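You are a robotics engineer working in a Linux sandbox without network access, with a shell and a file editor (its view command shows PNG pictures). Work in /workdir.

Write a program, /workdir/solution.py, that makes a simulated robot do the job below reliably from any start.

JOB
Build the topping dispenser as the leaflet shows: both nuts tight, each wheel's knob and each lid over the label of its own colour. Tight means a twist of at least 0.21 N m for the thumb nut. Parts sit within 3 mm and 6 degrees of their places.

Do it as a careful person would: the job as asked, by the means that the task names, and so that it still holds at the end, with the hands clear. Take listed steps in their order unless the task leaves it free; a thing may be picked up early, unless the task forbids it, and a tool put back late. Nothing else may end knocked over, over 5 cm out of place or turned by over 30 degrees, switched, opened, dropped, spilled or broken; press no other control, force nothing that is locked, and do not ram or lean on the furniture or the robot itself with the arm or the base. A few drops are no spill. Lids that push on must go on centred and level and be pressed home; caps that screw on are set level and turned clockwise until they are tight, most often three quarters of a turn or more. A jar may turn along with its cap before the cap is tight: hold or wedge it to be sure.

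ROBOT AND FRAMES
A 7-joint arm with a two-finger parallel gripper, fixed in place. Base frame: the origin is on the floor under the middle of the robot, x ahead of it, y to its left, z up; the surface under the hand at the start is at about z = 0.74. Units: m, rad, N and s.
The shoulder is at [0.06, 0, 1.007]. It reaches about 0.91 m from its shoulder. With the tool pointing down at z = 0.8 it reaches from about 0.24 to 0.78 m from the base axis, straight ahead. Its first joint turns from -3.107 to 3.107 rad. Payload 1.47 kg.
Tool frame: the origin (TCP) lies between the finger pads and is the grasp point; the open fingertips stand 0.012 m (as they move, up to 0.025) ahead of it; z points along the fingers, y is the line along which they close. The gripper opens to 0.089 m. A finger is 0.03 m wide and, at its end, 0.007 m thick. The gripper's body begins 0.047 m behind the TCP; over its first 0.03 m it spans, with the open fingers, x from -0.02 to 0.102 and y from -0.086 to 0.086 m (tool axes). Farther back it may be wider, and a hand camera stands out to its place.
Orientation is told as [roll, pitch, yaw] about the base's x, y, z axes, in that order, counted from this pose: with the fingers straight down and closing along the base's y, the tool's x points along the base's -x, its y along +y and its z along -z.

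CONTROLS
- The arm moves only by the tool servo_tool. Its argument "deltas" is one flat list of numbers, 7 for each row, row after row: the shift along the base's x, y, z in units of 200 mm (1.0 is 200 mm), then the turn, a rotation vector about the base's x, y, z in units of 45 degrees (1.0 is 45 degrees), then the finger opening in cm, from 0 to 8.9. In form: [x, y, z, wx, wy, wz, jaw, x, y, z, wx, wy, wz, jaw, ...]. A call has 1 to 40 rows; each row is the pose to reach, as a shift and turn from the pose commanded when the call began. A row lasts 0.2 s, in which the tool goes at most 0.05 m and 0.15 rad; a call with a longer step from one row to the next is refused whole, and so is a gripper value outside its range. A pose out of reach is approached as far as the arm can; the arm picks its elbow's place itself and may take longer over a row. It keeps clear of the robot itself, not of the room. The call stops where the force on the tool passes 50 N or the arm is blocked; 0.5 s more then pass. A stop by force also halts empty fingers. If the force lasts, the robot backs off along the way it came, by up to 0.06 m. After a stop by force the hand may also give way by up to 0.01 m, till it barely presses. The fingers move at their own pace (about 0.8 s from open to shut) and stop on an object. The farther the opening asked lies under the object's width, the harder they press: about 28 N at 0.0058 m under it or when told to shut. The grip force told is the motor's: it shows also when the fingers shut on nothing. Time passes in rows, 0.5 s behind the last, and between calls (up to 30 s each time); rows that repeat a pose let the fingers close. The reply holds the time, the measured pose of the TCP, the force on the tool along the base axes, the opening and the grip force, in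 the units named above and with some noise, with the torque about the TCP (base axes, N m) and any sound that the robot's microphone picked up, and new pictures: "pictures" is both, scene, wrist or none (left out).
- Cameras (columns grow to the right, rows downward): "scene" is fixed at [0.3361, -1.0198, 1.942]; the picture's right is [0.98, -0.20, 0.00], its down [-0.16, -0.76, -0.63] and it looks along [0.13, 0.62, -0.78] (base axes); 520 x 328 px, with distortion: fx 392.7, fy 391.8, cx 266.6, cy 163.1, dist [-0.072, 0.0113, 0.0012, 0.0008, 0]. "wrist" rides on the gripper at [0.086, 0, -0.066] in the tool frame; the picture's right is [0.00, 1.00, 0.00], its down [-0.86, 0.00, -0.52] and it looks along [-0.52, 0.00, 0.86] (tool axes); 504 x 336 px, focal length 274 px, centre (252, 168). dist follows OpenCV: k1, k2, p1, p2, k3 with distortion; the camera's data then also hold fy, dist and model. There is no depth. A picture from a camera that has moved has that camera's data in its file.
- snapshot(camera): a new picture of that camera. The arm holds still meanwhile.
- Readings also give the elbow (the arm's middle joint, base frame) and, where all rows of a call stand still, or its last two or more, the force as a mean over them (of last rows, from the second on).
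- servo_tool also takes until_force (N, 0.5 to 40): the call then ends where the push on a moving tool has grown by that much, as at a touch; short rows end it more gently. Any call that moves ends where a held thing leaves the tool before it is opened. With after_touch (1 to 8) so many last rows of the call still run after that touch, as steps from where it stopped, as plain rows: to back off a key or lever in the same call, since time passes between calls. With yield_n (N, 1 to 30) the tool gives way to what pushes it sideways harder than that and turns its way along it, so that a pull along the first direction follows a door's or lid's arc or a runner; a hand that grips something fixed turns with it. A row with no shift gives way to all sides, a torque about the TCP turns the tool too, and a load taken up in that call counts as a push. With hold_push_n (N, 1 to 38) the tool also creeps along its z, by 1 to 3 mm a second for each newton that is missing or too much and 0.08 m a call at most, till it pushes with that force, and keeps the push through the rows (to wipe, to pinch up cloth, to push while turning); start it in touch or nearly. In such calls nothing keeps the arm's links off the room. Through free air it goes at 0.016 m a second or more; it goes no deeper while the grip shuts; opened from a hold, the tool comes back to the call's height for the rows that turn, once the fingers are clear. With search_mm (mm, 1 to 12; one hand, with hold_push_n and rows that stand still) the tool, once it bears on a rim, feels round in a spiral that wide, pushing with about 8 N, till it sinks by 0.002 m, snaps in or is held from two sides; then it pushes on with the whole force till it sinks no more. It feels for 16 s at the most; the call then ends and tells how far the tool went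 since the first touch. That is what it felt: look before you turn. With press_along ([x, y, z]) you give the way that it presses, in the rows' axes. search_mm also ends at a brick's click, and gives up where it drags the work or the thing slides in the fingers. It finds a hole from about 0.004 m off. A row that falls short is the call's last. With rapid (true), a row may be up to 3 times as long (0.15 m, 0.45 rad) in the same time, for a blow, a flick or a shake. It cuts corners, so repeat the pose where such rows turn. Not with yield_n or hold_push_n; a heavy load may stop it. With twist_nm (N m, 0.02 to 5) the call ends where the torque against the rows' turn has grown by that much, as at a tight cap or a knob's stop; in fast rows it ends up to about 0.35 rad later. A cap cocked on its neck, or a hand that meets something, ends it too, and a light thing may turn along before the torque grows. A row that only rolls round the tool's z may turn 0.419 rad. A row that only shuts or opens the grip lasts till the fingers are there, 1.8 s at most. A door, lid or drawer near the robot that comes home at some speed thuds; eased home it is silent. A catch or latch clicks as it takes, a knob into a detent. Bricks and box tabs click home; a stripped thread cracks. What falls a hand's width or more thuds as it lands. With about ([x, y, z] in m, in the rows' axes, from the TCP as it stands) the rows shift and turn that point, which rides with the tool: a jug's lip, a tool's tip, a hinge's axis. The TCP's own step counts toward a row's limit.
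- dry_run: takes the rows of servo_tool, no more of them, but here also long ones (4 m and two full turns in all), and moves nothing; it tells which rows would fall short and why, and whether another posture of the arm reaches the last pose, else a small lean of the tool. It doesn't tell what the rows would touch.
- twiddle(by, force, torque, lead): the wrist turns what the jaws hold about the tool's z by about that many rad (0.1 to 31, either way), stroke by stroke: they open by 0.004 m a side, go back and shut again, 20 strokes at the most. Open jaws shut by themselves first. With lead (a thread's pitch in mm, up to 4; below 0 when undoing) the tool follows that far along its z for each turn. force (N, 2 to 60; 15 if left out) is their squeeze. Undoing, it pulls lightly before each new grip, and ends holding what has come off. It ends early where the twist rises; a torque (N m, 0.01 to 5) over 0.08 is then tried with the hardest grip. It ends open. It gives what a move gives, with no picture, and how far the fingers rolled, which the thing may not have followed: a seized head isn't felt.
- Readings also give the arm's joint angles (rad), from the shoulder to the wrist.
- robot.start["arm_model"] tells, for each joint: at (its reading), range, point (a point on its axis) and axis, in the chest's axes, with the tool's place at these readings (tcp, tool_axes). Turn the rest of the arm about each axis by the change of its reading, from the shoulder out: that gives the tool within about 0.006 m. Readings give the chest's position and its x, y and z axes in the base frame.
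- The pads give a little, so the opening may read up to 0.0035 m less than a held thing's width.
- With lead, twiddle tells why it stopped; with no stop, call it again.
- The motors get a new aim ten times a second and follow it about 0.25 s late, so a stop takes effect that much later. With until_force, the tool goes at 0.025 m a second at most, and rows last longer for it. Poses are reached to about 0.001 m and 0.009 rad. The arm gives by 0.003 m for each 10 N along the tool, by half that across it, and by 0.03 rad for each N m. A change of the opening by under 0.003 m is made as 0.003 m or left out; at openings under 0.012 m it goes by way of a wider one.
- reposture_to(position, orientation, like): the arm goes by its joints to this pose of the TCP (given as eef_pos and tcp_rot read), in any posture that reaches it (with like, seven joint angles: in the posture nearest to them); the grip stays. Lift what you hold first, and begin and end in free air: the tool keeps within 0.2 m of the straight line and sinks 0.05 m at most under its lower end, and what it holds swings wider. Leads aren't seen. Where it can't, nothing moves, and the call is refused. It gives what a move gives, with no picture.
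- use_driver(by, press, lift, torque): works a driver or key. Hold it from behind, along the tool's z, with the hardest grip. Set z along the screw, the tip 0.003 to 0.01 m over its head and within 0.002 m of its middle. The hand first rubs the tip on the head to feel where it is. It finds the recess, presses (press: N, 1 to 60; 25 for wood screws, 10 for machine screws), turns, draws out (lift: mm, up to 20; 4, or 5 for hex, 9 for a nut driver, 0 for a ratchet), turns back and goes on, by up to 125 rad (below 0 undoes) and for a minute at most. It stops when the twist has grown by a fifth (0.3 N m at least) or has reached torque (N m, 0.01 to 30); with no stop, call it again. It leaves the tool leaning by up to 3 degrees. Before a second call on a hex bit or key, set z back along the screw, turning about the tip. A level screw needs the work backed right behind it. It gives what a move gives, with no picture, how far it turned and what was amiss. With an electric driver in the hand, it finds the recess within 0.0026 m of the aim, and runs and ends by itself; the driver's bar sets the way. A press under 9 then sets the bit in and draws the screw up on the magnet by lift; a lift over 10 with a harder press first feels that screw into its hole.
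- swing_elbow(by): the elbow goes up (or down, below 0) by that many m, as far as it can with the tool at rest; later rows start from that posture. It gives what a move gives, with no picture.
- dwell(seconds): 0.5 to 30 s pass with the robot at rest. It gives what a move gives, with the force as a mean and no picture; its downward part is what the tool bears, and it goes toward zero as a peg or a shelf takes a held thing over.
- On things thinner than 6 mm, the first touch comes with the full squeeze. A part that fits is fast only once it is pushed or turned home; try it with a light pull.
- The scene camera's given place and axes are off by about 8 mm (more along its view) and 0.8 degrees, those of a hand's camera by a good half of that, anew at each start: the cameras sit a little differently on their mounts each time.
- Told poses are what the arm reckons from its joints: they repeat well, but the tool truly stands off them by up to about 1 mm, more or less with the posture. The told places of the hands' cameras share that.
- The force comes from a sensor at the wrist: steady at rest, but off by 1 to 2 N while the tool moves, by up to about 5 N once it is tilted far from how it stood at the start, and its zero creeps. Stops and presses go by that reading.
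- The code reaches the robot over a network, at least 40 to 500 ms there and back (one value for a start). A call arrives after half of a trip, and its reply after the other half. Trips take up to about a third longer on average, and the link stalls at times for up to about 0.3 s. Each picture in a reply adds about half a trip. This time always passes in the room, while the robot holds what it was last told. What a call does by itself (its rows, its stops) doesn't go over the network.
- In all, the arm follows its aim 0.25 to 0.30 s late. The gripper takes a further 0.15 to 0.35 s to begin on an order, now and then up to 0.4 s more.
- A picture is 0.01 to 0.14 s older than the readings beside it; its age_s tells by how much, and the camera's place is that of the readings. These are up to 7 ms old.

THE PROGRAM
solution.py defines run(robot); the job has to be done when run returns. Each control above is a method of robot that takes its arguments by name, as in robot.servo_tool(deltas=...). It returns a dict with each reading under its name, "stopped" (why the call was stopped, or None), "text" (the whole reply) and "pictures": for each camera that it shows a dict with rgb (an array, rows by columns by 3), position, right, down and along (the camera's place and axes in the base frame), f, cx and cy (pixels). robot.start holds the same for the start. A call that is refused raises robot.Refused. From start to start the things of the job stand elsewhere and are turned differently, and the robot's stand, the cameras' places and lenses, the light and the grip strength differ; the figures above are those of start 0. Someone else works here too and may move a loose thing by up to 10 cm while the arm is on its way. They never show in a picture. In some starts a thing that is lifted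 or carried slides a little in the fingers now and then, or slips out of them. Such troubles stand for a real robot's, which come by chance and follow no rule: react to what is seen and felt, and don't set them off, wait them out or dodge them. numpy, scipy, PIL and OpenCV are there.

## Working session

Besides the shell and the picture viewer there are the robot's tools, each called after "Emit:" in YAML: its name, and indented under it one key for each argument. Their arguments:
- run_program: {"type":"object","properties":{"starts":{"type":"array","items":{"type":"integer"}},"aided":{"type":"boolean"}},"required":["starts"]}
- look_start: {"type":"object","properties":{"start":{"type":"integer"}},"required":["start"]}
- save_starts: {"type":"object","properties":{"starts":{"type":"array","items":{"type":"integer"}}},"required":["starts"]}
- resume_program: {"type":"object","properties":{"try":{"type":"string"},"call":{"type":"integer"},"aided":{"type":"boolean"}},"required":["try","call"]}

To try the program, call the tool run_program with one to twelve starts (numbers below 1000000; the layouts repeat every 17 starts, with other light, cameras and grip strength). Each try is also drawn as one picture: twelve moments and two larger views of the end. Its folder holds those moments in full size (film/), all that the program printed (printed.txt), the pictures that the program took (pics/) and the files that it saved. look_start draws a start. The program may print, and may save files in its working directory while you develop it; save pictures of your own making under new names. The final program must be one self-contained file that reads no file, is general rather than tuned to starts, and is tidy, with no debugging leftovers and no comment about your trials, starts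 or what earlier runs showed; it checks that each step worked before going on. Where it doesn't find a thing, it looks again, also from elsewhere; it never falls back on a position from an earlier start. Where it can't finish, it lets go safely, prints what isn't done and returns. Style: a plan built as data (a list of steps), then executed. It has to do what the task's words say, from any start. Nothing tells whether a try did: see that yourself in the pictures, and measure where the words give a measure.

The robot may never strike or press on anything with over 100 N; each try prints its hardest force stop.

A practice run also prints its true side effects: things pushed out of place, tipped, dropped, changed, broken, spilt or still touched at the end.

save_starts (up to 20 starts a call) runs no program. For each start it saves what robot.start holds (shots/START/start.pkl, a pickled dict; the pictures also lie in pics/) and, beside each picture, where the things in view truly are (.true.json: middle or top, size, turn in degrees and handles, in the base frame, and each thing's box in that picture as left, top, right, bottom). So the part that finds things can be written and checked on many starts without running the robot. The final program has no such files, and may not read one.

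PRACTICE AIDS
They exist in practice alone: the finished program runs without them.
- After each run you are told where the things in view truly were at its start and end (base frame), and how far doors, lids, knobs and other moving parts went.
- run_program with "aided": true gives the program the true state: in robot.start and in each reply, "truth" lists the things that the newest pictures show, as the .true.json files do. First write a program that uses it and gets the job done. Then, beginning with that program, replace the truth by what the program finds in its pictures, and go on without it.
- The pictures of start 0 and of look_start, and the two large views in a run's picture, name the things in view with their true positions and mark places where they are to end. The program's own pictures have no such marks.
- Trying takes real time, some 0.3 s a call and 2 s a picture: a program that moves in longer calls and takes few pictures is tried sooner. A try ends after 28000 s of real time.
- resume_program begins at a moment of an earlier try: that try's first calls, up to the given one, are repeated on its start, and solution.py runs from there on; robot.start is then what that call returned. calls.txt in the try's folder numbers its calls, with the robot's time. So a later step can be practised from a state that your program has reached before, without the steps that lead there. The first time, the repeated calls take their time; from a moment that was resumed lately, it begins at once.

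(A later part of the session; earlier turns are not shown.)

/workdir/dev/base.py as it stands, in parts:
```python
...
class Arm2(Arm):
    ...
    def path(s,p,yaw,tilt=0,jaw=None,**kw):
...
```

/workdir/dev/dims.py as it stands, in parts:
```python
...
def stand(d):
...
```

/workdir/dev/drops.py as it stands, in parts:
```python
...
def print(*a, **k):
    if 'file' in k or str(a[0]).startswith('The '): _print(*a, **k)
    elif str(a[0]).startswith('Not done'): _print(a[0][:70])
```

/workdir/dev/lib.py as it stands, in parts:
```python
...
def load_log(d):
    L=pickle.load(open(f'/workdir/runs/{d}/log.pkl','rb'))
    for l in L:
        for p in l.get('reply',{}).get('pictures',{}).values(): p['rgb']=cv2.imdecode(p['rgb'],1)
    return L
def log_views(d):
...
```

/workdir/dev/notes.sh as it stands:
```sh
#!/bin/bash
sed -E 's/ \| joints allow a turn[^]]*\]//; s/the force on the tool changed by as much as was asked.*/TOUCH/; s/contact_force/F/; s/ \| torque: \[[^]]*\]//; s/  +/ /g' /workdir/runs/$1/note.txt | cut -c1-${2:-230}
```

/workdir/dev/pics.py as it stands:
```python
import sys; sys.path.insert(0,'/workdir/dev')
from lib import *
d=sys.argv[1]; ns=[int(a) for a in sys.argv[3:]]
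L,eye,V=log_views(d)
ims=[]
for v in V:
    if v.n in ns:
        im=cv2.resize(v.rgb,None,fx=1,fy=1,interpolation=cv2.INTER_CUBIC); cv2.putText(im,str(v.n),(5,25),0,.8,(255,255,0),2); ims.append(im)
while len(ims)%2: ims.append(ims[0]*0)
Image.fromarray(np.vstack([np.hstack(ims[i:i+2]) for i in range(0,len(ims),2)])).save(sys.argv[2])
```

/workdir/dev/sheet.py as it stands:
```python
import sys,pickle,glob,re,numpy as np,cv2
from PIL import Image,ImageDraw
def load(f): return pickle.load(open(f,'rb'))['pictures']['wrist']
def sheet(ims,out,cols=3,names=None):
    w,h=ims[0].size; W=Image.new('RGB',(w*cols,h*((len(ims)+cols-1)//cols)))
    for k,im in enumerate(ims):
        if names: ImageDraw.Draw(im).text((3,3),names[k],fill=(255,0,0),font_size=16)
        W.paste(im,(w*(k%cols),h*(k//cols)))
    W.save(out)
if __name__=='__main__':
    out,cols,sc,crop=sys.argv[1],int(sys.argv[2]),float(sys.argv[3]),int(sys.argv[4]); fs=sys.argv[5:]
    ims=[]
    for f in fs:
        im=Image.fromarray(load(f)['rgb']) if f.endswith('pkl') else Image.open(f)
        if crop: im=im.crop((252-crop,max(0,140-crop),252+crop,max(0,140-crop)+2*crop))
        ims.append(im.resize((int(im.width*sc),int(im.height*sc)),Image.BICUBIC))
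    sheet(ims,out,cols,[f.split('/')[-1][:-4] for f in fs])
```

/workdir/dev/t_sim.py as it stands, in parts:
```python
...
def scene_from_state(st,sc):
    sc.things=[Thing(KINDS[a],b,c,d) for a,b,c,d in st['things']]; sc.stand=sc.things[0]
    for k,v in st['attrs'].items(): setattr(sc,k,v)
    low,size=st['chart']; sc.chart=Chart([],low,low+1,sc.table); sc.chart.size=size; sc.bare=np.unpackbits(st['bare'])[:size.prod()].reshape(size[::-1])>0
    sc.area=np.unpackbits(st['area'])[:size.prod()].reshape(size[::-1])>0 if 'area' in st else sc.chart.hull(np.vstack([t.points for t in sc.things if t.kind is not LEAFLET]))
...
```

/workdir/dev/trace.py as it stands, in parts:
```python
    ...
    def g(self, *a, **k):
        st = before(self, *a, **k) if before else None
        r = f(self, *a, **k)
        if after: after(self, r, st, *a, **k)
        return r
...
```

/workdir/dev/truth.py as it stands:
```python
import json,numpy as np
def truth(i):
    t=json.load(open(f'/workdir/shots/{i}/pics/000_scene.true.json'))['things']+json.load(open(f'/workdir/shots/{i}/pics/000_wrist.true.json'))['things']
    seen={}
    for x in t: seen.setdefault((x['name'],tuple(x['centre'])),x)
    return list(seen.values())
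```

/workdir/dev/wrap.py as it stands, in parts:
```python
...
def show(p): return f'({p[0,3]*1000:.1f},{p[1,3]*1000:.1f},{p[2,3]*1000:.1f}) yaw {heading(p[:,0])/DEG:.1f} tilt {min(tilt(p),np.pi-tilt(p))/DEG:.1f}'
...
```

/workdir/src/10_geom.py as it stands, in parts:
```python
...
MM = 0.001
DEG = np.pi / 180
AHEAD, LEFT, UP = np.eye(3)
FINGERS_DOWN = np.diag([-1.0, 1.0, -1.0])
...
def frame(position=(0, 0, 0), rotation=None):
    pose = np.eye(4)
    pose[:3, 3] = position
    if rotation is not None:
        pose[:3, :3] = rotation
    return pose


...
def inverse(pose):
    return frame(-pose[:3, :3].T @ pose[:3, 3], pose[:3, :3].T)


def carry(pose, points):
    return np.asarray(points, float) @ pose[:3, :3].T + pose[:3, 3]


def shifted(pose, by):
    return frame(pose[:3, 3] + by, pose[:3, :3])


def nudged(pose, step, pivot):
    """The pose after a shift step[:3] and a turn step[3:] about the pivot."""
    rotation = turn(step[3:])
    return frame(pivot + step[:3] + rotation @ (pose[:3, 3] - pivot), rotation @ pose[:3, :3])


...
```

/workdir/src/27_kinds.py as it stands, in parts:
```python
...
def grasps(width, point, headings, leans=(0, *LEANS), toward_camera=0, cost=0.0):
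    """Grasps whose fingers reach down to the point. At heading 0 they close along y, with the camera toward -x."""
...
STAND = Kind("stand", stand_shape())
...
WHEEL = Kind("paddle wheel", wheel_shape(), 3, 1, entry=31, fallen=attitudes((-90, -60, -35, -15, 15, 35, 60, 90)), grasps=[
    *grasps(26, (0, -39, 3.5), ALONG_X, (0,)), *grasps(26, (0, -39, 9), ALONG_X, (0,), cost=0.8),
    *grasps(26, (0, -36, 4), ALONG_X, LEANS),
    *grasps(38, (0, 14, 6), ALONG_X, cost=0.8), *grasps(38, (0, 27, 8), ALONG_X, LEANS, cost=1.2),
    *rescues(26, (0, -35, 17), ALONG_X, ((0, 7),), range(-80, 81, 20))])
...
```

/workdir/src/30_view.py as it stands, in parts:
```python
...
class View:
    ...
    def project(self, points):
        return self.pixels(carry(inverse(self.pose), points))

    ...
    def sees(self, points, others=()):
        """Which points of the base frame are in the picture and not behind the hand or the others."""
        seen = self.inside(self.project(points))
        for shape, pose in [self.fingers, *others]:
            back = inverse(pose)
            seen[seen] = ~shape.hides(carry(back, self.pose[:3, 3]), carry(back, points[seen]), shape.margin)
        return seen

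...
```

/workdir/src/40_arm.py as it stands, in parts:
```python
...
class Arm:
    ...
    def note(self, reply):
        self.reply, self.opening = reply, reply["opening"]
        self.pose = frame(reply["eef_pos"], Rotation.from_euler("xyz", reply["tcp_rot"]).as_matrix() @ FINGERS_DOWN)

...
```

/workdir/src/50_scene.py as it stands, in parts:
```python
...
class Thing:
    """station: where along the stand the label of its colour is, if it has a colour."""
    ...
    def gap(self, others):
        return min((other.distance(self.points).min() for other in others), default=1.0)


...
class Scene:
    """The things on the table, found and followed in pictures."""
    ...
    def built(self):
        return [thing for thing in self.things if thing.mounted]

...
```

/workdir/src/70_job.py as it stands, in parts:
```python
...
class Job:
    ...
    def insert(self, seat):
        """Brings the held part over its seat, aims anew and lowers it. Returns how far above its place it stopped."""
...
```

View /tmp/q.png

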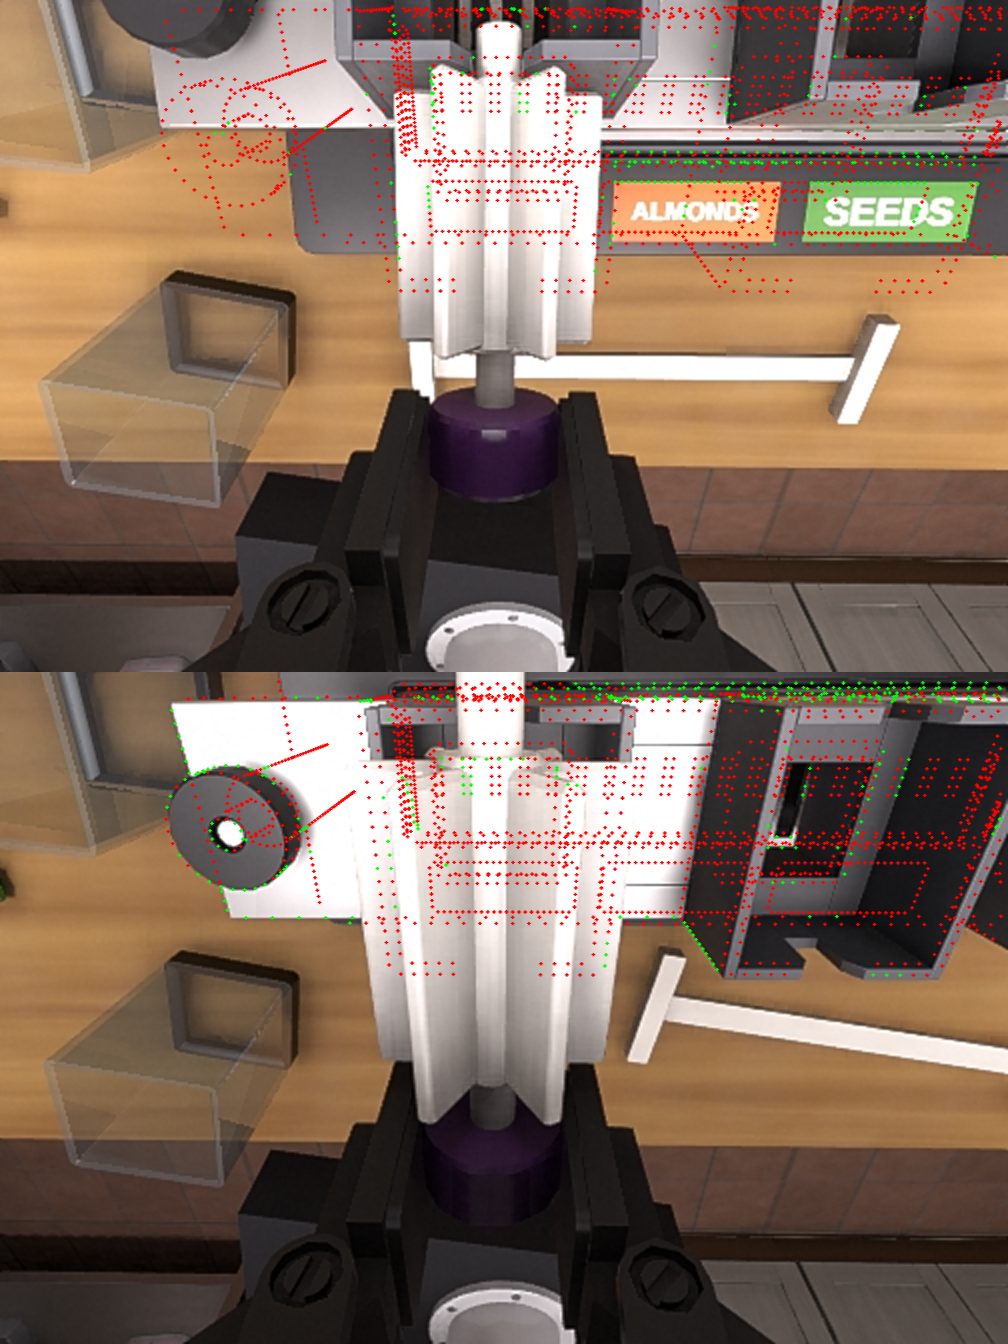

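```bash
cd /workdir && cat > /tmp/v.py <<'E'
import sys; sys.path.insert(0,'/workdir/dev')
from t_sim import *
d='014_start102'; L=load_log(d); C={l['n']:l for l in L if 'reply' in l}
def pose(r): return frame(r['eef_pos'],Rotation.from_euler('xyz',r['tcp_rot']).as_matrix()@FINGERS_DOWN)
for n in (186,231,259):
    st=[l for l in L if l['name']=='state' and l['n']<=n][-1]; sc=Scene(); scene_from_state(st,sc)
    a=pose(C[n-1]['reply']); R=np.reshape(C[n]['kw']['deltas'],(-1,7)); P=[nudged(a,np.r_[r[:3]*.2,r[3:6]*45*DEG],a[:3,3]) for r in R]
    ih=inverse(WHEEL.grasps[0].tool); ih=min((inverse(g.tool) for g in WHEEL.grasps[:2]),key=lambda h:-(P[-1]@h)[:3,1]@sc.stand.pose[:3,1])
    print(n,len(R),'rows',C[n]['reply']['time_s']-C[n-1]['reply']['time_s'],[ (k,C[n+i]['reply'][k]) for i in (-1,0,1) for k in ('contact_force','opening')], C[n]['reply']['gripper_force'])
    for p in P[-12:]:
        t=Thing(WHEEL,p@ih); print('   ',show(inverse(sc.stand.pose)@t.pose),round(t.gap(sc.built())*1000))
E
python /tmp/v.py; grep -h 'grip paddle' runs/01[34]_*/note.txt | cut -c1-90 | awk '{ $1="";$2="";$3="";$4=""; print}' | tr -d '[]' | awk '($5>3||$5<-3||$3>2)' | tr '\n' ';'
```

```text
186 23 rows 5.899999999999977 [('contact_force', [0.8, 0.5, 0.2]), ('opening', 0.0268), ('contact_force', [-7.1, -2.1, 4.1]), ('opening', 0.0268), ('contact_force', [-7.0, -2.1, 4.1]), ('opening', 0.0268)] 26.0
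    (101.5,-114.7,80.5) yaw -28.9 tilt 0.1 55
    (70.3,-107.0,80.5) yaw -24.1 tilt 0.1 46
    (39.0,-102.2,80.5) yaw -19.3 tilt 0.1 40
    (8.1,-100.3,80.5) yaw -14.5 tilt 0.1 37
    (-22.3,-101.2,80.5) yaw -9.7 tilt 0.1 37
    (-51.8,-104.8,97.5) yaw -4.9 tilt 0.1 41
    (-66.0,-107.8,119.0) yaw -2.5 tilt 0.1 44
    (-80.3,-110.9,140.5) yaw -0.0 tilt 0.1 48
    (-80.3,-83.4,170.5) yaw -0.0 tilt 0.1 39
    (-80.3,-55.9,170.5) yaw -0.0 tilt 0.1 25
    (-80.3,-28.4,171.1) yaw -0.0 tilt 0.1 26
    (-80.3,-0.9,171.1) yaw -0.0 tilt 0.1 26
231 21 rows 5.5 [('contact_force', [0.6, 0.5, 0.0]), ('opening', 0.0264), ('contact_force', [0.9, 0.4, 0.2]), ('opening', 0.0264), ('contact_force', [0.7, 0.2, 0.3]), ('opening', 0.0264)] 26.1
    (104.8,-106.6,79.9) yaw -21.6 tilt 0.1 45
    (72.3,-99.9,94.9) yaw -18.0 tilt 0.1 37
    (40.0,-96.3,94.9) yaw -14.4 tilt 0.1 33
    (8.3,-95.8,94.9) yaw -10.8 tilt 0.1 32
    (-22.5,-98.2,94.9) yaw -7.2 tilt 0.1 34
    (-52.2,-103.3,94.9) yaw -3.6 tilt 0.1 39
    (-66.4,-107.2,117.4) yaw -1.8 tilt 0.1 43
    (-80.6,-111.1,139.9) yaw 0.0 tilt 0.1 48
    (-80.6,-83.6,169.9) yaw 0.0 tilt 0.1 38
    (-80.6,-56.1,169.9) yaw 0.0 tilt 0.1 24
    (-80.6,-28.6,170.5) yaw 0.0 tilt 0.1 25
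    (-80.6,-1.1,170.5) yaw 0.0 tilt 0.1 25
259 16 rows 4.2999999999999545 [('contact_force', [0.9, 0.2, 0.3]), ('opening', 0.0268), ('contact_force', [-7.4, -2.2, 4.5]), ('opening', 0.0268), ('contact_force', [-7.2, -2.4, 4.3]), ('opening', 0.0268)] 26.3
    (192.9,-109.0,50.2) yaw 19.5 tilt 0.1 41
    (168.9,-105.2,65.2) yaw 15.6 tilt 0.1 45
    (145.4,-103.6,80.2) yaw 11.7 tilt 0.1 40
    (122.7,-104.1,80.2) yaw 7.8 tilt 0.1 41
    (100.7,-106.7,80.2) yaw 3.8 tilt 0.1 43
    (90.3,-108.9,102.8) yaw 1.9 tilt 0.0 45
    (79.8,-111.2,125.3) yaw -0.1 tilt 0.0 48
    (81.0,-97.7,147.8) yaw -0.1 tilt 0.0 37
    (82.1,-84.2,170.2) yaw -0.1 tilt 0.0 39
    (82.9,-56.8,170.2) yaw -0.1 tilt 0.0 25
    (82.2,-29.1,170.8) yaw -0.1 tilt 0.0 25
    (79.8,-1.2,170.8) yaw -0.1 tilt 0.0 25
     0.6 -0. 0.7 -0.3 3.5 -0.  0.58;     0.2 -0.3 10.6  0.1 -12.9 0.2 0.43;     2.1 -0.4 11.2  0.2 -15. -0.4 0.52;     2.4 0.5 -0.1  0.1 -5.1 -0.1 0.64;     1.2 -0.3 -1.5 -0.5 -3.2 -0.2 0.69;
```

```bash
cd /workdir
cat > /tmp/v.py <<'E'
import sys; sys.path.insert(0,'/workdir/dev')
from t_sim import *
d='014_start104'; L,eye,V=log_views(d); st=[l for l in L if l['name']=='state'][0]; eye.error=st['error']; sc=Scene(); scene_from_state(st,sc)
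cal=[int(l[1:].split(']')[0]) for l in open(f'/workdir/runs/{d}/note.txt') if ' cal ' in l][-1]
V=[v for v in V if v.n<=cal][-6:]; ims=[]
for v in V:
    for x in (-115,115):
        c=v.project(carry(sc.stand.pose,np.array((x,8,14))*MM)); r=55
        ims.append(np.array(Image.fromarray(np.uint8(255*(v.rgb/255)**.7)).crop((c[0]-r,c[1]-r,c[0]+r,c[1]+r)).resize((330,330),Image.BICUBIC)))
Image.fromarray(np.vstack([np.hstack(ims[i:i+4]) for i in (0,4,8)])).save('/tmp/q.png')
E
python /tmp/v.py
```

```text
(no output)
```

View /tmp/q.png

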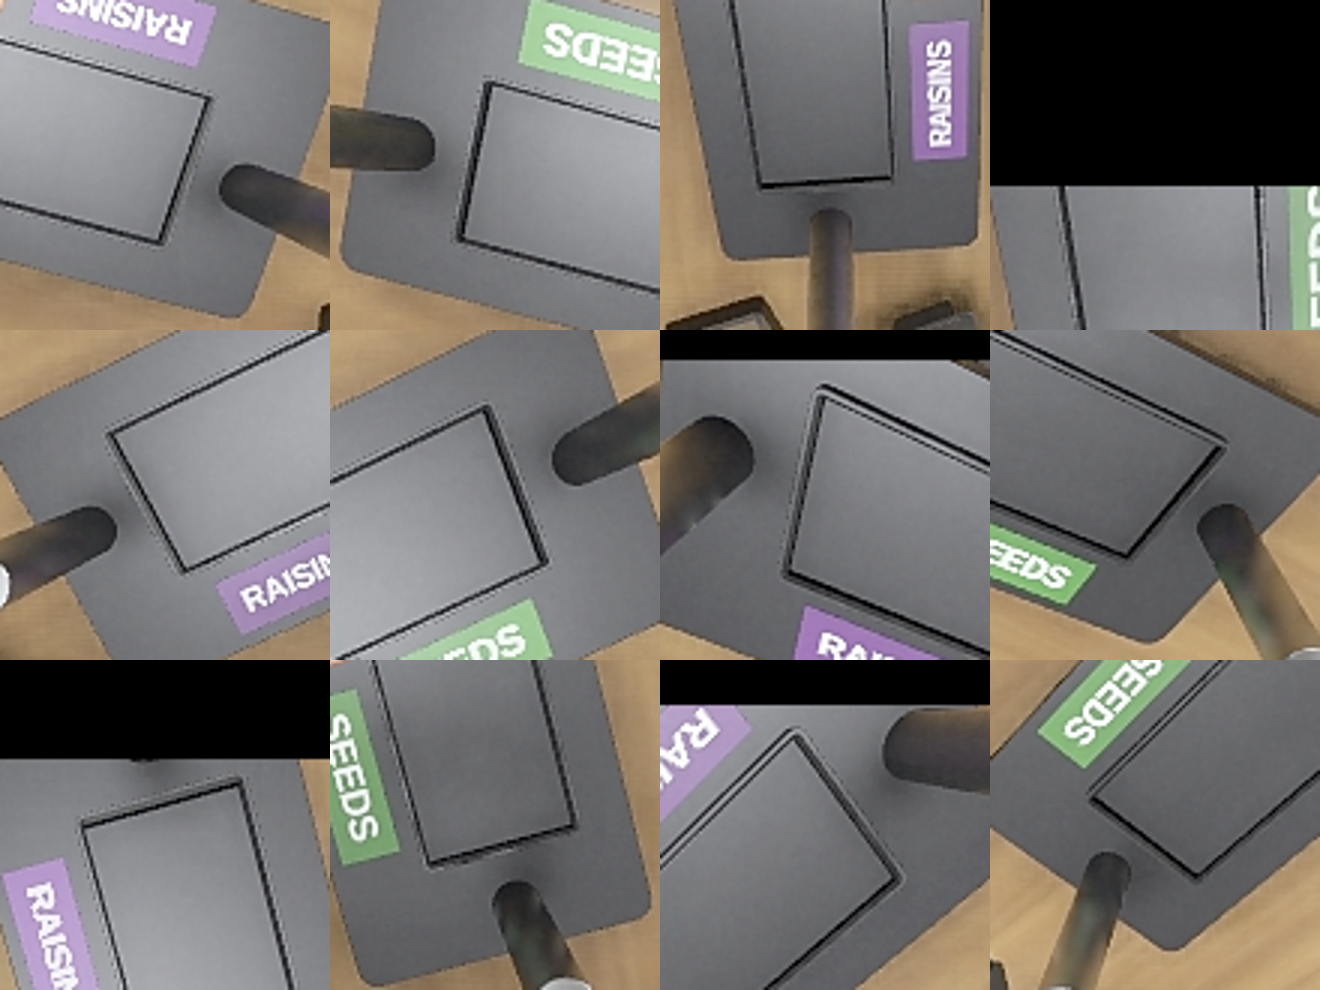

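```bash
cd /workdir && cat > /tmp/v.py <<'E'
import sys; sys.path.insert(0,'/workdir/dev')
from t_sim import *
D=[]
for d in ('014_start104','014_start110','014_start118','013_start14','013_start7'):
    L,eye,V=log_views(d); st=[l for l in L if l['name']=='state'][0]; eye.error=st['error']; sc=Scene(); scene_from_state(st,sc)
    cal=[int(l[1:].split(']')[0]) for l in open(f'/workdir/runs/{d}/note.txt') if ' cal ' in l][-1]
    D+=[(v,sc.stand.pose) for v in [v for v in V if v.n<=cal][-6:]]
# dark band of the inner wall: foot and top position, projected to the plate
for axis,half in ((0,122),(1,30)):
    A=[];B=[]
    for v,P in D:
        e=carry(inverse(P),v.pose[:3,3])/MM-(0,8,14)
        for s in (-1,1):
            u=np.arange(-8,14,.1); 
            for c in ((0,) if axis==0 else (-80,0,80)):
                w=np.arange(-18,19,1.)+c; G=np.zeros((len(u),len(w),3)); G[...,axis]=s*(half+u[:,None]); G[...,1-axis]=w
                pts=carry(P,(G+(0,8,14))*MM)
                if not v.sees(pts.reshape(-1,3),[(STAND.shape,shifted(P,-.002*UP))]).all(): continue
                prof=cv2.remap(v.rgb.mean(2).astype(np.float32),np.float32(v.project(pts)),None,cv2.INTER_CUBIC).mean(1)
                slope=(half-s*e[axis])/e[2]
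                if slope<.3: continue
                lo=prof.min(); hi=prof[:20].mean(); dark=u[prof<(lo+hi)/2]
                A.append((slope,dark.min(),dark.max()))
    A=np.array(A); print(axis,len(A),'foot',np.polyfit(A[:,0],A[:,1],1),np.median(A[:,1])+half,'top',np.polyfit(A[:,0],A[:,2],1),'width',np.polyfit(A[:,0],A[:,2]-A[:,1],1),np.median((A[:,2]-A[:,1])/A[:,0]))
E
python /tmp/v.py; dev/notes.sh 014_start104 200 | grep -A8 'MOUNT crumb'; dev/notes.sh 014_start104 200 | grep -B9 -A9 'TROUBLE the paddle'; dev/notes.sh 014_start115 200 | grep -B9 -A9 'TROUBLE the grate'
```

```text
0 43 foot [ 0.343 -0.29 ] 121.89999999999998 top [-0.407  3.233] width [-0.75   3.523] 7.220028050422095
1 30 foot [ 0.717 -0.624] 29.649999999999974 top [0.065 2.321] width [-0.652  2.945] 6.244704513537005
[41] MOUNT crumb tray 0 t 74.4
[41] pick crumb tray (620.9,-401.1,740.3) yaw 102.1 tilt 0.0 cost 0.0 w 0.058 polar [-0.621 0.69 0.766 0.74 0. 0. ]
[45] fit crumb tray [-0.8 0.4 -0. ] [ 0. -0. 0.] 0.86 | in stand (379.0,-54.9,0.0) yaw 179.5 tilt 0.0
[46] feel short -0.6 [-0.2 0.2 0.6] [ 0.1 -0.1 0.1] F: [-0.1, -0.3, -0.1] | opening: 0.0668
[48] picked 0.058 [-0.73, 0.97, 0.197, 1.042, -0.175, 1.145, 0.817]
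[50] grip crumb tray [0. 0.7 4.1] [-0. -0.1 -0. ] 0.85
[50] disp [ 0.5 -0.4 0. ] [-0. -0. 0.] 0.82
[52] feel short 7.2 [ 0.2 0.3 -7.2] [-0.2 -0.1 -0.1] F: [-0.4, -0.1, -0.9] | opening: 0.058 | stopped in row 4: TOUCH
[53] !! servo_tool 128.6 [0.5993, -0.0182, 0.7814] F: [-2.5, -11.7, 9.2] | mean force: [-0.06, -0.84, 6.42] | opening: 0.058 | the tool went since the first touch: [-0.0012, 0.0005, -0.0027]
[266] pick paddle wheel (491.3,-485.1,740.3) yaw 28.8 tilt 0.0 cost 0.0 w 0.026000000000000002 polar [-0.856 0.687 0.769 0.212 0. 0. ]
[268] fit paddle wheel [-0.6 -0.3 0. ] [ 0. 0. -0.1] 0.65 | in stand (432.0,-201.0,-0.0) yaw 105.9 tilt 0.0
[269] feel short -0.0 [-0. 0.3 0. ] [-0.1 -0.1 -0.2] F: [0.7, 0.6, -0.9] | opening: 0.0353
[271] picked 0.0269 [-0.77, 0.953, -0.155, 1.059, 0.138, 1.14, 0.157]
[273] grip paddle wheel [ 2.4 0.5 -0.1] [ 0.1 -5.1 -0.1] 0.64
[273] disp [-0.2 -0.2 -0. ] [-0. -0. -0.1] 0.74
[275] feel short 4.5 [ 0.1 -0. -4.5] [0.3 0. 0.3] F: [0.8, 0.3, 0.5] | opening: 0.0269 | stopped in row 10: TOUCH
[275] INSERTED paddle wheel 0.5
[280] disp [-0. 0.1 -0. ] [ 0. -0. -0.] 0.75
[280] TROUBLE the paddle wheel does not sit in its place
[280] RECOVER None (549.5,21.9,983.1) yaw -167.3 tilt 5.2 0.0353
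[281] straighten [0.176, 0.124, -0.131, 1.632, -0.002, 1.477, 2.965]
[283] SEARCH [ 0.589 -0.019 0.876]
[301] review gone [] new [] missing ['paddle wheel']
[301] weigh paddle wheel 51 0.75 [591. -19. 873.] t8 | 0.39 [556. -59. 772.] t21
[309] weigh paddle wheel 51 0.73 [591. -19. 873.] t8 | 0.73 [591. -19. 873.] t8
[309] FOUND paddle wheel 0 0.00 [591. -19. 873.] t8
[309] MOUNT paddle wheel 0 t 1004.7
[309] pick paddle wheel (591.7,-21.4,856.2) yaw -77.3 tilt 8.0 cost 0.0 w 0.026000000000000002 polar [-0.053 0.493 0.884 -0.276 -0.13 -0.048]
[97] pick grate (118.7,-630.9,739.5) yaw 34.4 tilt 0.0 cost 0.0 w 0.051000000000000004 polar [-1.478 0.633 0.768 1.064 0. 0. ]
[101] fit grate [-1. -0.4 0. ] [-0. 0. -0.] 0.68 | in stand (329.7,62.3,-0.0) yaw 177.1 tilt 0.0
[102] feel short -0.3 [-0.6 -0.4 0.3] [-0.2 0.3 -0.3] F: [-0.4, 0.6, 0.5] | opening: 0.0601
[104] picked 0.0508 [-1.07, 0.812, -0.565, 1.438, 0.463, 1.03, 0.805]
[106] grip grate [-6.2 -0.5 -0.5] [-0. 0.2 0.1] 0.64
[106] disp [-0.1 -0.1 0. ] [-0. 0. -0.] 0.8
[108] feel short 2.9 [ 0. -0.2 -2.9] [-0. 0.2 -0. ] F: [-0.4, 0.6, 0.9] | opening: 0.0508 | stopped in row 4: TOUCH
[108] INSERTED grate -1.1
[113] disp [ 0.1 0. -0. ] [-0. -0. -0.] 0.7
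[113] TROUBLE the grate does not sit in its place
[113] RECOVER None (274.1,-381.4,892.2) yaw -142.6 tilt 0.3 0.0605
[114] straighten [-0.44, -0.122, -0.599, 2.164, -0.073, 1.079, 1.489]
[116] SEARCH [ 0.345 -0.391 0.772]
[134] review gone [] new [] missing ['grate']
[134] weigh grate 51 0.37 [ 360. -378. 789.] t11 | 0.18 [ 567. -203. 794.] t18
[134] weigh grate 51 0.58 [ 344. -392. 782.] t7 | 0.58 [ 340. -394. 781.] t6
[142] weigh grate 58 0.58 [ 342. -392. 778.] t3 | 0.58 [ 342. -392. 777.] t1
[142] FOUND grate None 0.00 [ 342. -392. 778.] t3
[142] MOUNT grate 0 t 378.3
```

```bash
cd /workdir && for r in runs/014_* runs/013_* runs/012_*; do dev/notes.sh $(basename $r) 400 | grep -B2 -A4 "search_mm" | grep -E "feel short|push \(.*search|INSERTED" | sed -E 's/F:.*//' | cut -c1-80 | tr '\n' ' ' | sed -E 's/(INSERTED[^[]*)/\1\n/g' | grep -v 'crumb' | sed "s/^/$(basename $r) /"; done; python - <<'E'
import sys; sys.path.insert(0,'/workdir/dev')
from lib import *
L=load_log('014_start105'); last=None
for l in L:
    if 'reply' in l:
        s=l['reply'].get('stops so far')
        if s and s!=last: print(l['n'],{k:v for k,v in l['kw'].items() if k!='deltas'},l['reply']['text'][-700:]); last=s
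E
```

```text
014_start102 [96] feel short 9.0 [ 0.7 -0.3 -8.9] [ 0.1 -0.1 -0.1]  [97] push (6,) {'search_mm': 3.0} [-3.3 -0.2 5. ] [0.2 0.5 0.2]  [97] INSERTED thumb nut -0.0 
014_start102 [324] feel short 10.7 [ 0.1 0.4 -10.7] [-0. 0.1 -0.2]  [325] push (20,) {'search_mm': 3.0} [-3. -0.2 8.6] [ 0.4 -0.4 0.3]  [326] INSERTED hopper -1.8 
014_start104 [101] feel short 10.1 [ 0. 0.4 -10.1] [ 0.2 -0. 0.1]  [102] push (6,) {'search_mm': 3.0} [-0.3 0.9 6.1] [-0.1 -0. -0.1]  [102] INSERTED thumb nut 0.0 
014_start108 [83] feel short 2.7 [-0.2 0.1 -2.7] [-0.2 -0.1 0.1]  [132] feel short 6.3 [ 0. -0.7 -6.3] [-0. 0.6 0.2]  [133] push (6,) {'search_mm': 3.0} [-3.5 -0.4 4.4] [-0.4 -2.5 -0.4]  [133] INSERTED grate -2.1 
014_start108 [351] feel short 9.8 [ 0.5 0.2 -9.8] [-0.2 0.2 -0.3]  [352] push (20,) {'search_mm': 3.0} [ 3.1 -0.9 5.6] [-0.1 0.8 0.6]  [353] INSERTED lid 0.3 
014_start109 [143] feel short 10.4 [ 0.1 -0.3 -10.4] [0.2 0.2 0. ]  [144] push (6,) {'search_mm': 3.0} [-1.7 -1.3 5.6] [ 0.2 0.1 -0.2]  [144] INSERTED thumb nut 0.8 
014_start111 [154] feel short 9.1 [-0.3 -0.2 -9.1] [0. 0.1 0. ]  [155] push (6,) {'search_mm': 3.0} [-0.3 -0.2 4.6] [-0. 0.8 -0.1]  [155] INSERTED thumb nut 0.5 
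014_start111 [175] feel short 10.1 [ 0.4 -0.5 -10.1] [ 0.1 -0.1 0.1]  [176] push (6,) {'search_mm': 3.0} [-1.8 0.1 5.6] [0.2 1. 0.9]  [176] INSERTED thumb nut 0.5 
014_start113 [113] feel short 10.4 [ 0.3 -0.2 -10.4] [0.1 0.1 0.2]  [114] push (6,) {'search_mm': 3.0} [-3.3 -1.3 6.1] [-0. 1.2 0.4]  [114] INSERTED thumb nut 0.3 
014_start114 [226] feel short 11.5 [ 1. 0. -11.5] [ 0.1 0. -0.3]  [227] push (6,) {'search_mm': 3.0} [-3. -0.1 7.2] [-0. 0.1 0.1]  [227] INSERTED thumb nut 0.3 
013_start14 [285] feel short 9.8 [ 0.7 -0.8 -9.8] [0.1 0.1 0. ]  [286] push (6,) {'search_mm': 3.0} [-2.1 0.8 5.3] [0.1 0.5 0.3]  [286] INSERTED thumb nut 0.5 
012_start10 [191] feel short 10.0 [ 0.6 0.1 -10. ] [ 0.1 -0.1 -0.1]  [192] push (6,) {'search_mm': 3.0} [-1.2 0.3 5. ] [-0.2 0.1 -0.3]  [192] INSERTED thumb nut 1.0 
012_start4 [131] feel short 10.0 [ 0.8 -0.3 -10. ] [-0.2 -0.2 -0.2]  [132] push (6,) {'search_mm': 3.0} [-1.3 -0.3 5.7] [ 0.2 -0.2 0.3]  [132] INSERTED thumb nut 0.3 
150 {'hold_push_n': 8, 'press_along': [0.0, 0.0, -1.0], 'search_mm': 3.0} 0.577, 0.0123, 0.7818]
tcp_rot: [-0.002, 0.023, -1.632]
contact_force: [0.2, 1.0, 0.6]
mean force: [-1.18, 0.73, 6.79]
torque: [-0.13, -0.01, -0.08]
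opening: 0.0579
gripper_force: 26.3
joint angles: [-0.269, 0.449, 0.295, 2.049, -0.168, 0.668, -1.379]
elbow: [0.2298, -0.0311, 1.249]
joints allow a turn about the tool's z of: [5.236, -2.269]
the tool went since the first touch: [-0.001, -0.0003, 0.0003]
chest position: [-0.0002, -0.0, 1.007]
chest axes: [[1.0, 0.0, 0.0001], [0.0, 1.0, 0.0], [-0.0001, 0.0, 1.0]]
stops so far: 1, the hardest at 88 N
stopped in row 5: the force on the tool passed its limit at 88 N (the readings are from after the stop); the commanded pose is now the measured one
237 {'hold_push_n': 8, 'press_along': [0.0, 0.0, -1.0], 'search_mm': 3.0} f_pos: [0.5732, 0.0079, 0.7819]
tcp_rot: [-0.018, 0.008, 1.546]
contact_force: [1.6, 0.4, -1.0]
mean force: [-0.82, 0.56, 6.68]
torque: [0.04, -0.04, -0.29]
opening: 0.0589
gripper_force: 27.9
joint angles: [-0.15, 0.417, 0.171, 2.084, -0.134, 0.632, 1.709]
elbow: [0.2259, -0.016, 1.2539]
joints allow a turn about the tool's z of: [2.094, -5.411]
the tool went since the first touch: [-0.0054, -0.003, -0.0017]
chest position: [-0.0001, -0.0, 1.007]
chest axes: [[1.0, 0.0, 0.0], [0.0, 1.0, 0.0], [0.0, 0.0, 1.0]]
stops so far: 2, the hardest at 88 N
stopped in row 5: the force on the tool passed its limit at 50 N (the readings are from after the stop); the commanded pose is now the measured one
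```

```bash
cd /workdir && python - <<'E'
import glob,re,numpy as np
for f in sorted(glob.glob('runs/01[234]_*/note.txt')):
    out=[]
    for l in open(f):
        m=re.match(r'\[(\d+)\]\s+grip (.*?) \[(.*?)\] \[(.*?)\] (.*)',l)
        if m:
            a=np.array(m[3].split(),float); b=np.array(m[4].split(),float)
            if np.abs(a).max()>2 or np.abs(b).max()>2.5: out.append(f'{m[1]} {m[2][:6]} x{a[0]} z{a[2]} r{b[1]} {m[5]}')
    if out: print(f[5:-9],' | '.join(out))
E
python dev/pics.py 014_start115 /tmp/p.png 106 113; dev/notes.sh 014_start115 200 | grep -A12 '142\] MOUNT'; dev/notes.sh 014_start108 200 | grep -A12 'MOUNT grate'
```

```text
012_start1 329 chute x0.5 z2.9 r0.0 0.75 | 395 paddle x-1.5 z-0.4 r3.5 0.62 | 406 paddle x2.1 z-1.0 r-2.3 0.56 | 465 hopper x-1.7 z3.1 r2.6 0.57
012_start15 234 chute x0.2 z2.7 r0.0 0.73 | 355 chute x0.1 z4.2 r-0.4 0.74 | 365 chute x-0.3 z2.6 r0.2 0.71
013_start12 716 hopper x-0.9 z2.2 r0.5 0.6 | 741 hopper x-1.0 z2.2 r0.5 0.59
013_start14 130 bridge x0.8 z3.5 r0.4 0.8 | 472 paddle x0.6 z0.7 r3.5 0.58 | 602 hopper x-3.4 z5.5 r1.8 0.69
013_start15 409 hopper x-1.5 z2.1 r0.4 0.61
013_start9 630 chute x-0.3 z6.6 r0.5 0.72 | 860 chute x-1.3 z-1.2 r4.1 0.8
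014_start102 187 paddle x0.2 z10.6 r-12.9 0.43 | 260 paddle x2.1 z11.2 r-15.0 0.52 | 306 hopper x-2.1 z2.7 r0.5 0.63
014_start104 50 crumb  x0.0 z4.1 r-0.1 0.85 | 273 paddle x2.4 z-0.1 r-5.1 0.64 | 360 hopper x-1.7 z5.6 r0.5 0.61
014_start105 199 crumb  x-1.9 z1.6 r5.3 0.57
014_start108 130 grate x-3.4 z-0.1 r0.1 0.71 | 228 chute x-0.6 z5.2 r0.8 0.76 | 314 hopper x-1.3 z2.4 r0.4 0.64 | 349 lid x1.4 z6.8 r-0.1 0.62
014_start109 305 lid x2.5 z0.5 r-0.4 0.66
014_start110 269 paddle x1.2 z-1.5 r-3.2 0.69
014_start111 289 hopper x-2.1 z1.3 r0.4 0.57
014_start113 73 grate x-4.0 z-0.2 r-0.2 0.71
014_start114 339 hopper x-1.4 z2.4 r0.4 0.58
014_start115 106 grate x-6.2 z-0.5 r0.2 0.64 | 151 grate x-0.5 z5.4 r2.5 0.68 | 266 chute x-0.2 z5.7 r-0.2 0.68
[142] MOUNT grate 0 t 378.3
[142] pick grate (342.3,-392.6,769.3) yaw 37.5 tilt 2.7 cost 0.0 w 0.051000000000000004 polar [-0.947 0.482 0.798 1.54 -0.006 -0.046]
[146] fit grate [-0.2 0. 0. ] [-0. -0. 0.2] 0.45 | in stand (6.7,7.6,29.8) yaw -179.5 tilt 2.7
[147] feel short -0.0 [ 0.1 -0.5 0. ] [-0.1 0.1 0.1] F: [0.3, 0.6, 0.0] | opening: 0.0601
[149] feel short -0.3 [ 0.2 -0.4 -0.3] [-0. -0. 0.1] F: [0.6, 0.7, -0.8] | opening: 0.0508
[149] picked 0.0508 [-1.026, 0.182, 0.082, 2.217, -0.033, 0.698, 1.564]
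[151] grip grate [-0.5 -0.4 5.4] [-0.1 2.5 0.1] 0.68
[151] disp [-0.1 0. 0. ] [-0. -0. 0.] 0.81
[153] feel short -0.2 [-0.4 -0. 0.2] [ 0.1 -0.1 -0.1] F: [1.0, -0.7, -0.6] | opening: 0.0508
[153] INSERTED grate -4.2
[158] disp [-0.3 0. -0. ] [-0. -0. -0.] 0.74
[158] CONFIRMED grate [ 0.2 -0.5 1.7] [ -0. 1.3 -179.8]
[158] MOUNT bridge plate 0 t 424.2
[121] MOUNT grate 0 t 288.4
[121] pick grate (540.6,-365.2,740.3) yaw 103.0 tilt 0.0 cost 0.0 w 0.051000000000000004 polar [-0.65 0.604 0.769 0.694 -0. -0. ]
[125] fit grate [-0.2 -0.4 0. ] [-0. -0. -0.1] 0.78 | in stand (373.3,104.0,0.0) yaw -163.6 tilt 0.0
[126] feel short -0.4 [-0.1 -0.4 0.4] [ 0. -0.2 0.2] F: [-0.3, 0.2, 0.4] | opening: 0.0605
[128] picked 0.0509 [-0.597, 0.621, -0.063, 1.628, 0.049, 0.897, 0.661]
[130] grip grate [-3.4 -0.3 -0.1] [-0. 0.1 0.2] 0.71
[130] disp [ 0. -0. 0.] [-0. -0. 0.] 0.85
[132] feel short 6.3 [ 0. -0.7 -6.3] [-0. 0.6 0.2] F: [-0.4, -0.2, 0.4] | opening: 0.0509 | stopped in row 4: TOUCH
[133] !! servo_tool 324.8 [0.4685, 0.0131, 0.7931] F: [0.0, 0.4, 1.4] | mean force: [-0.88, 1.29, 5.24] | opening: 0.0509 | the tool went since the first touch: [0.0004, 0.0036, -0.0042] | stopped in 
[133] push (6,) {'search_mm': 3.0} [-3.5 -0.4 4.4] [-0.4 -2.5 -0.4] F: [0.0, 0.4, 1.4] | mean force: [-0.88, 1.29, 5.24] | opening: 0.0509 | the tool went since the first touch: [0.0004, 0.0036, -0.00
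[133] INSERTED grate -2.1
[138] disp [-0.1 -0. -0. ] [-0. -0. 0.] 0.84
[138] CONFIRMED grate [-1.1 0.5 0.6] [ -0.1 0.5 -179.7]
```

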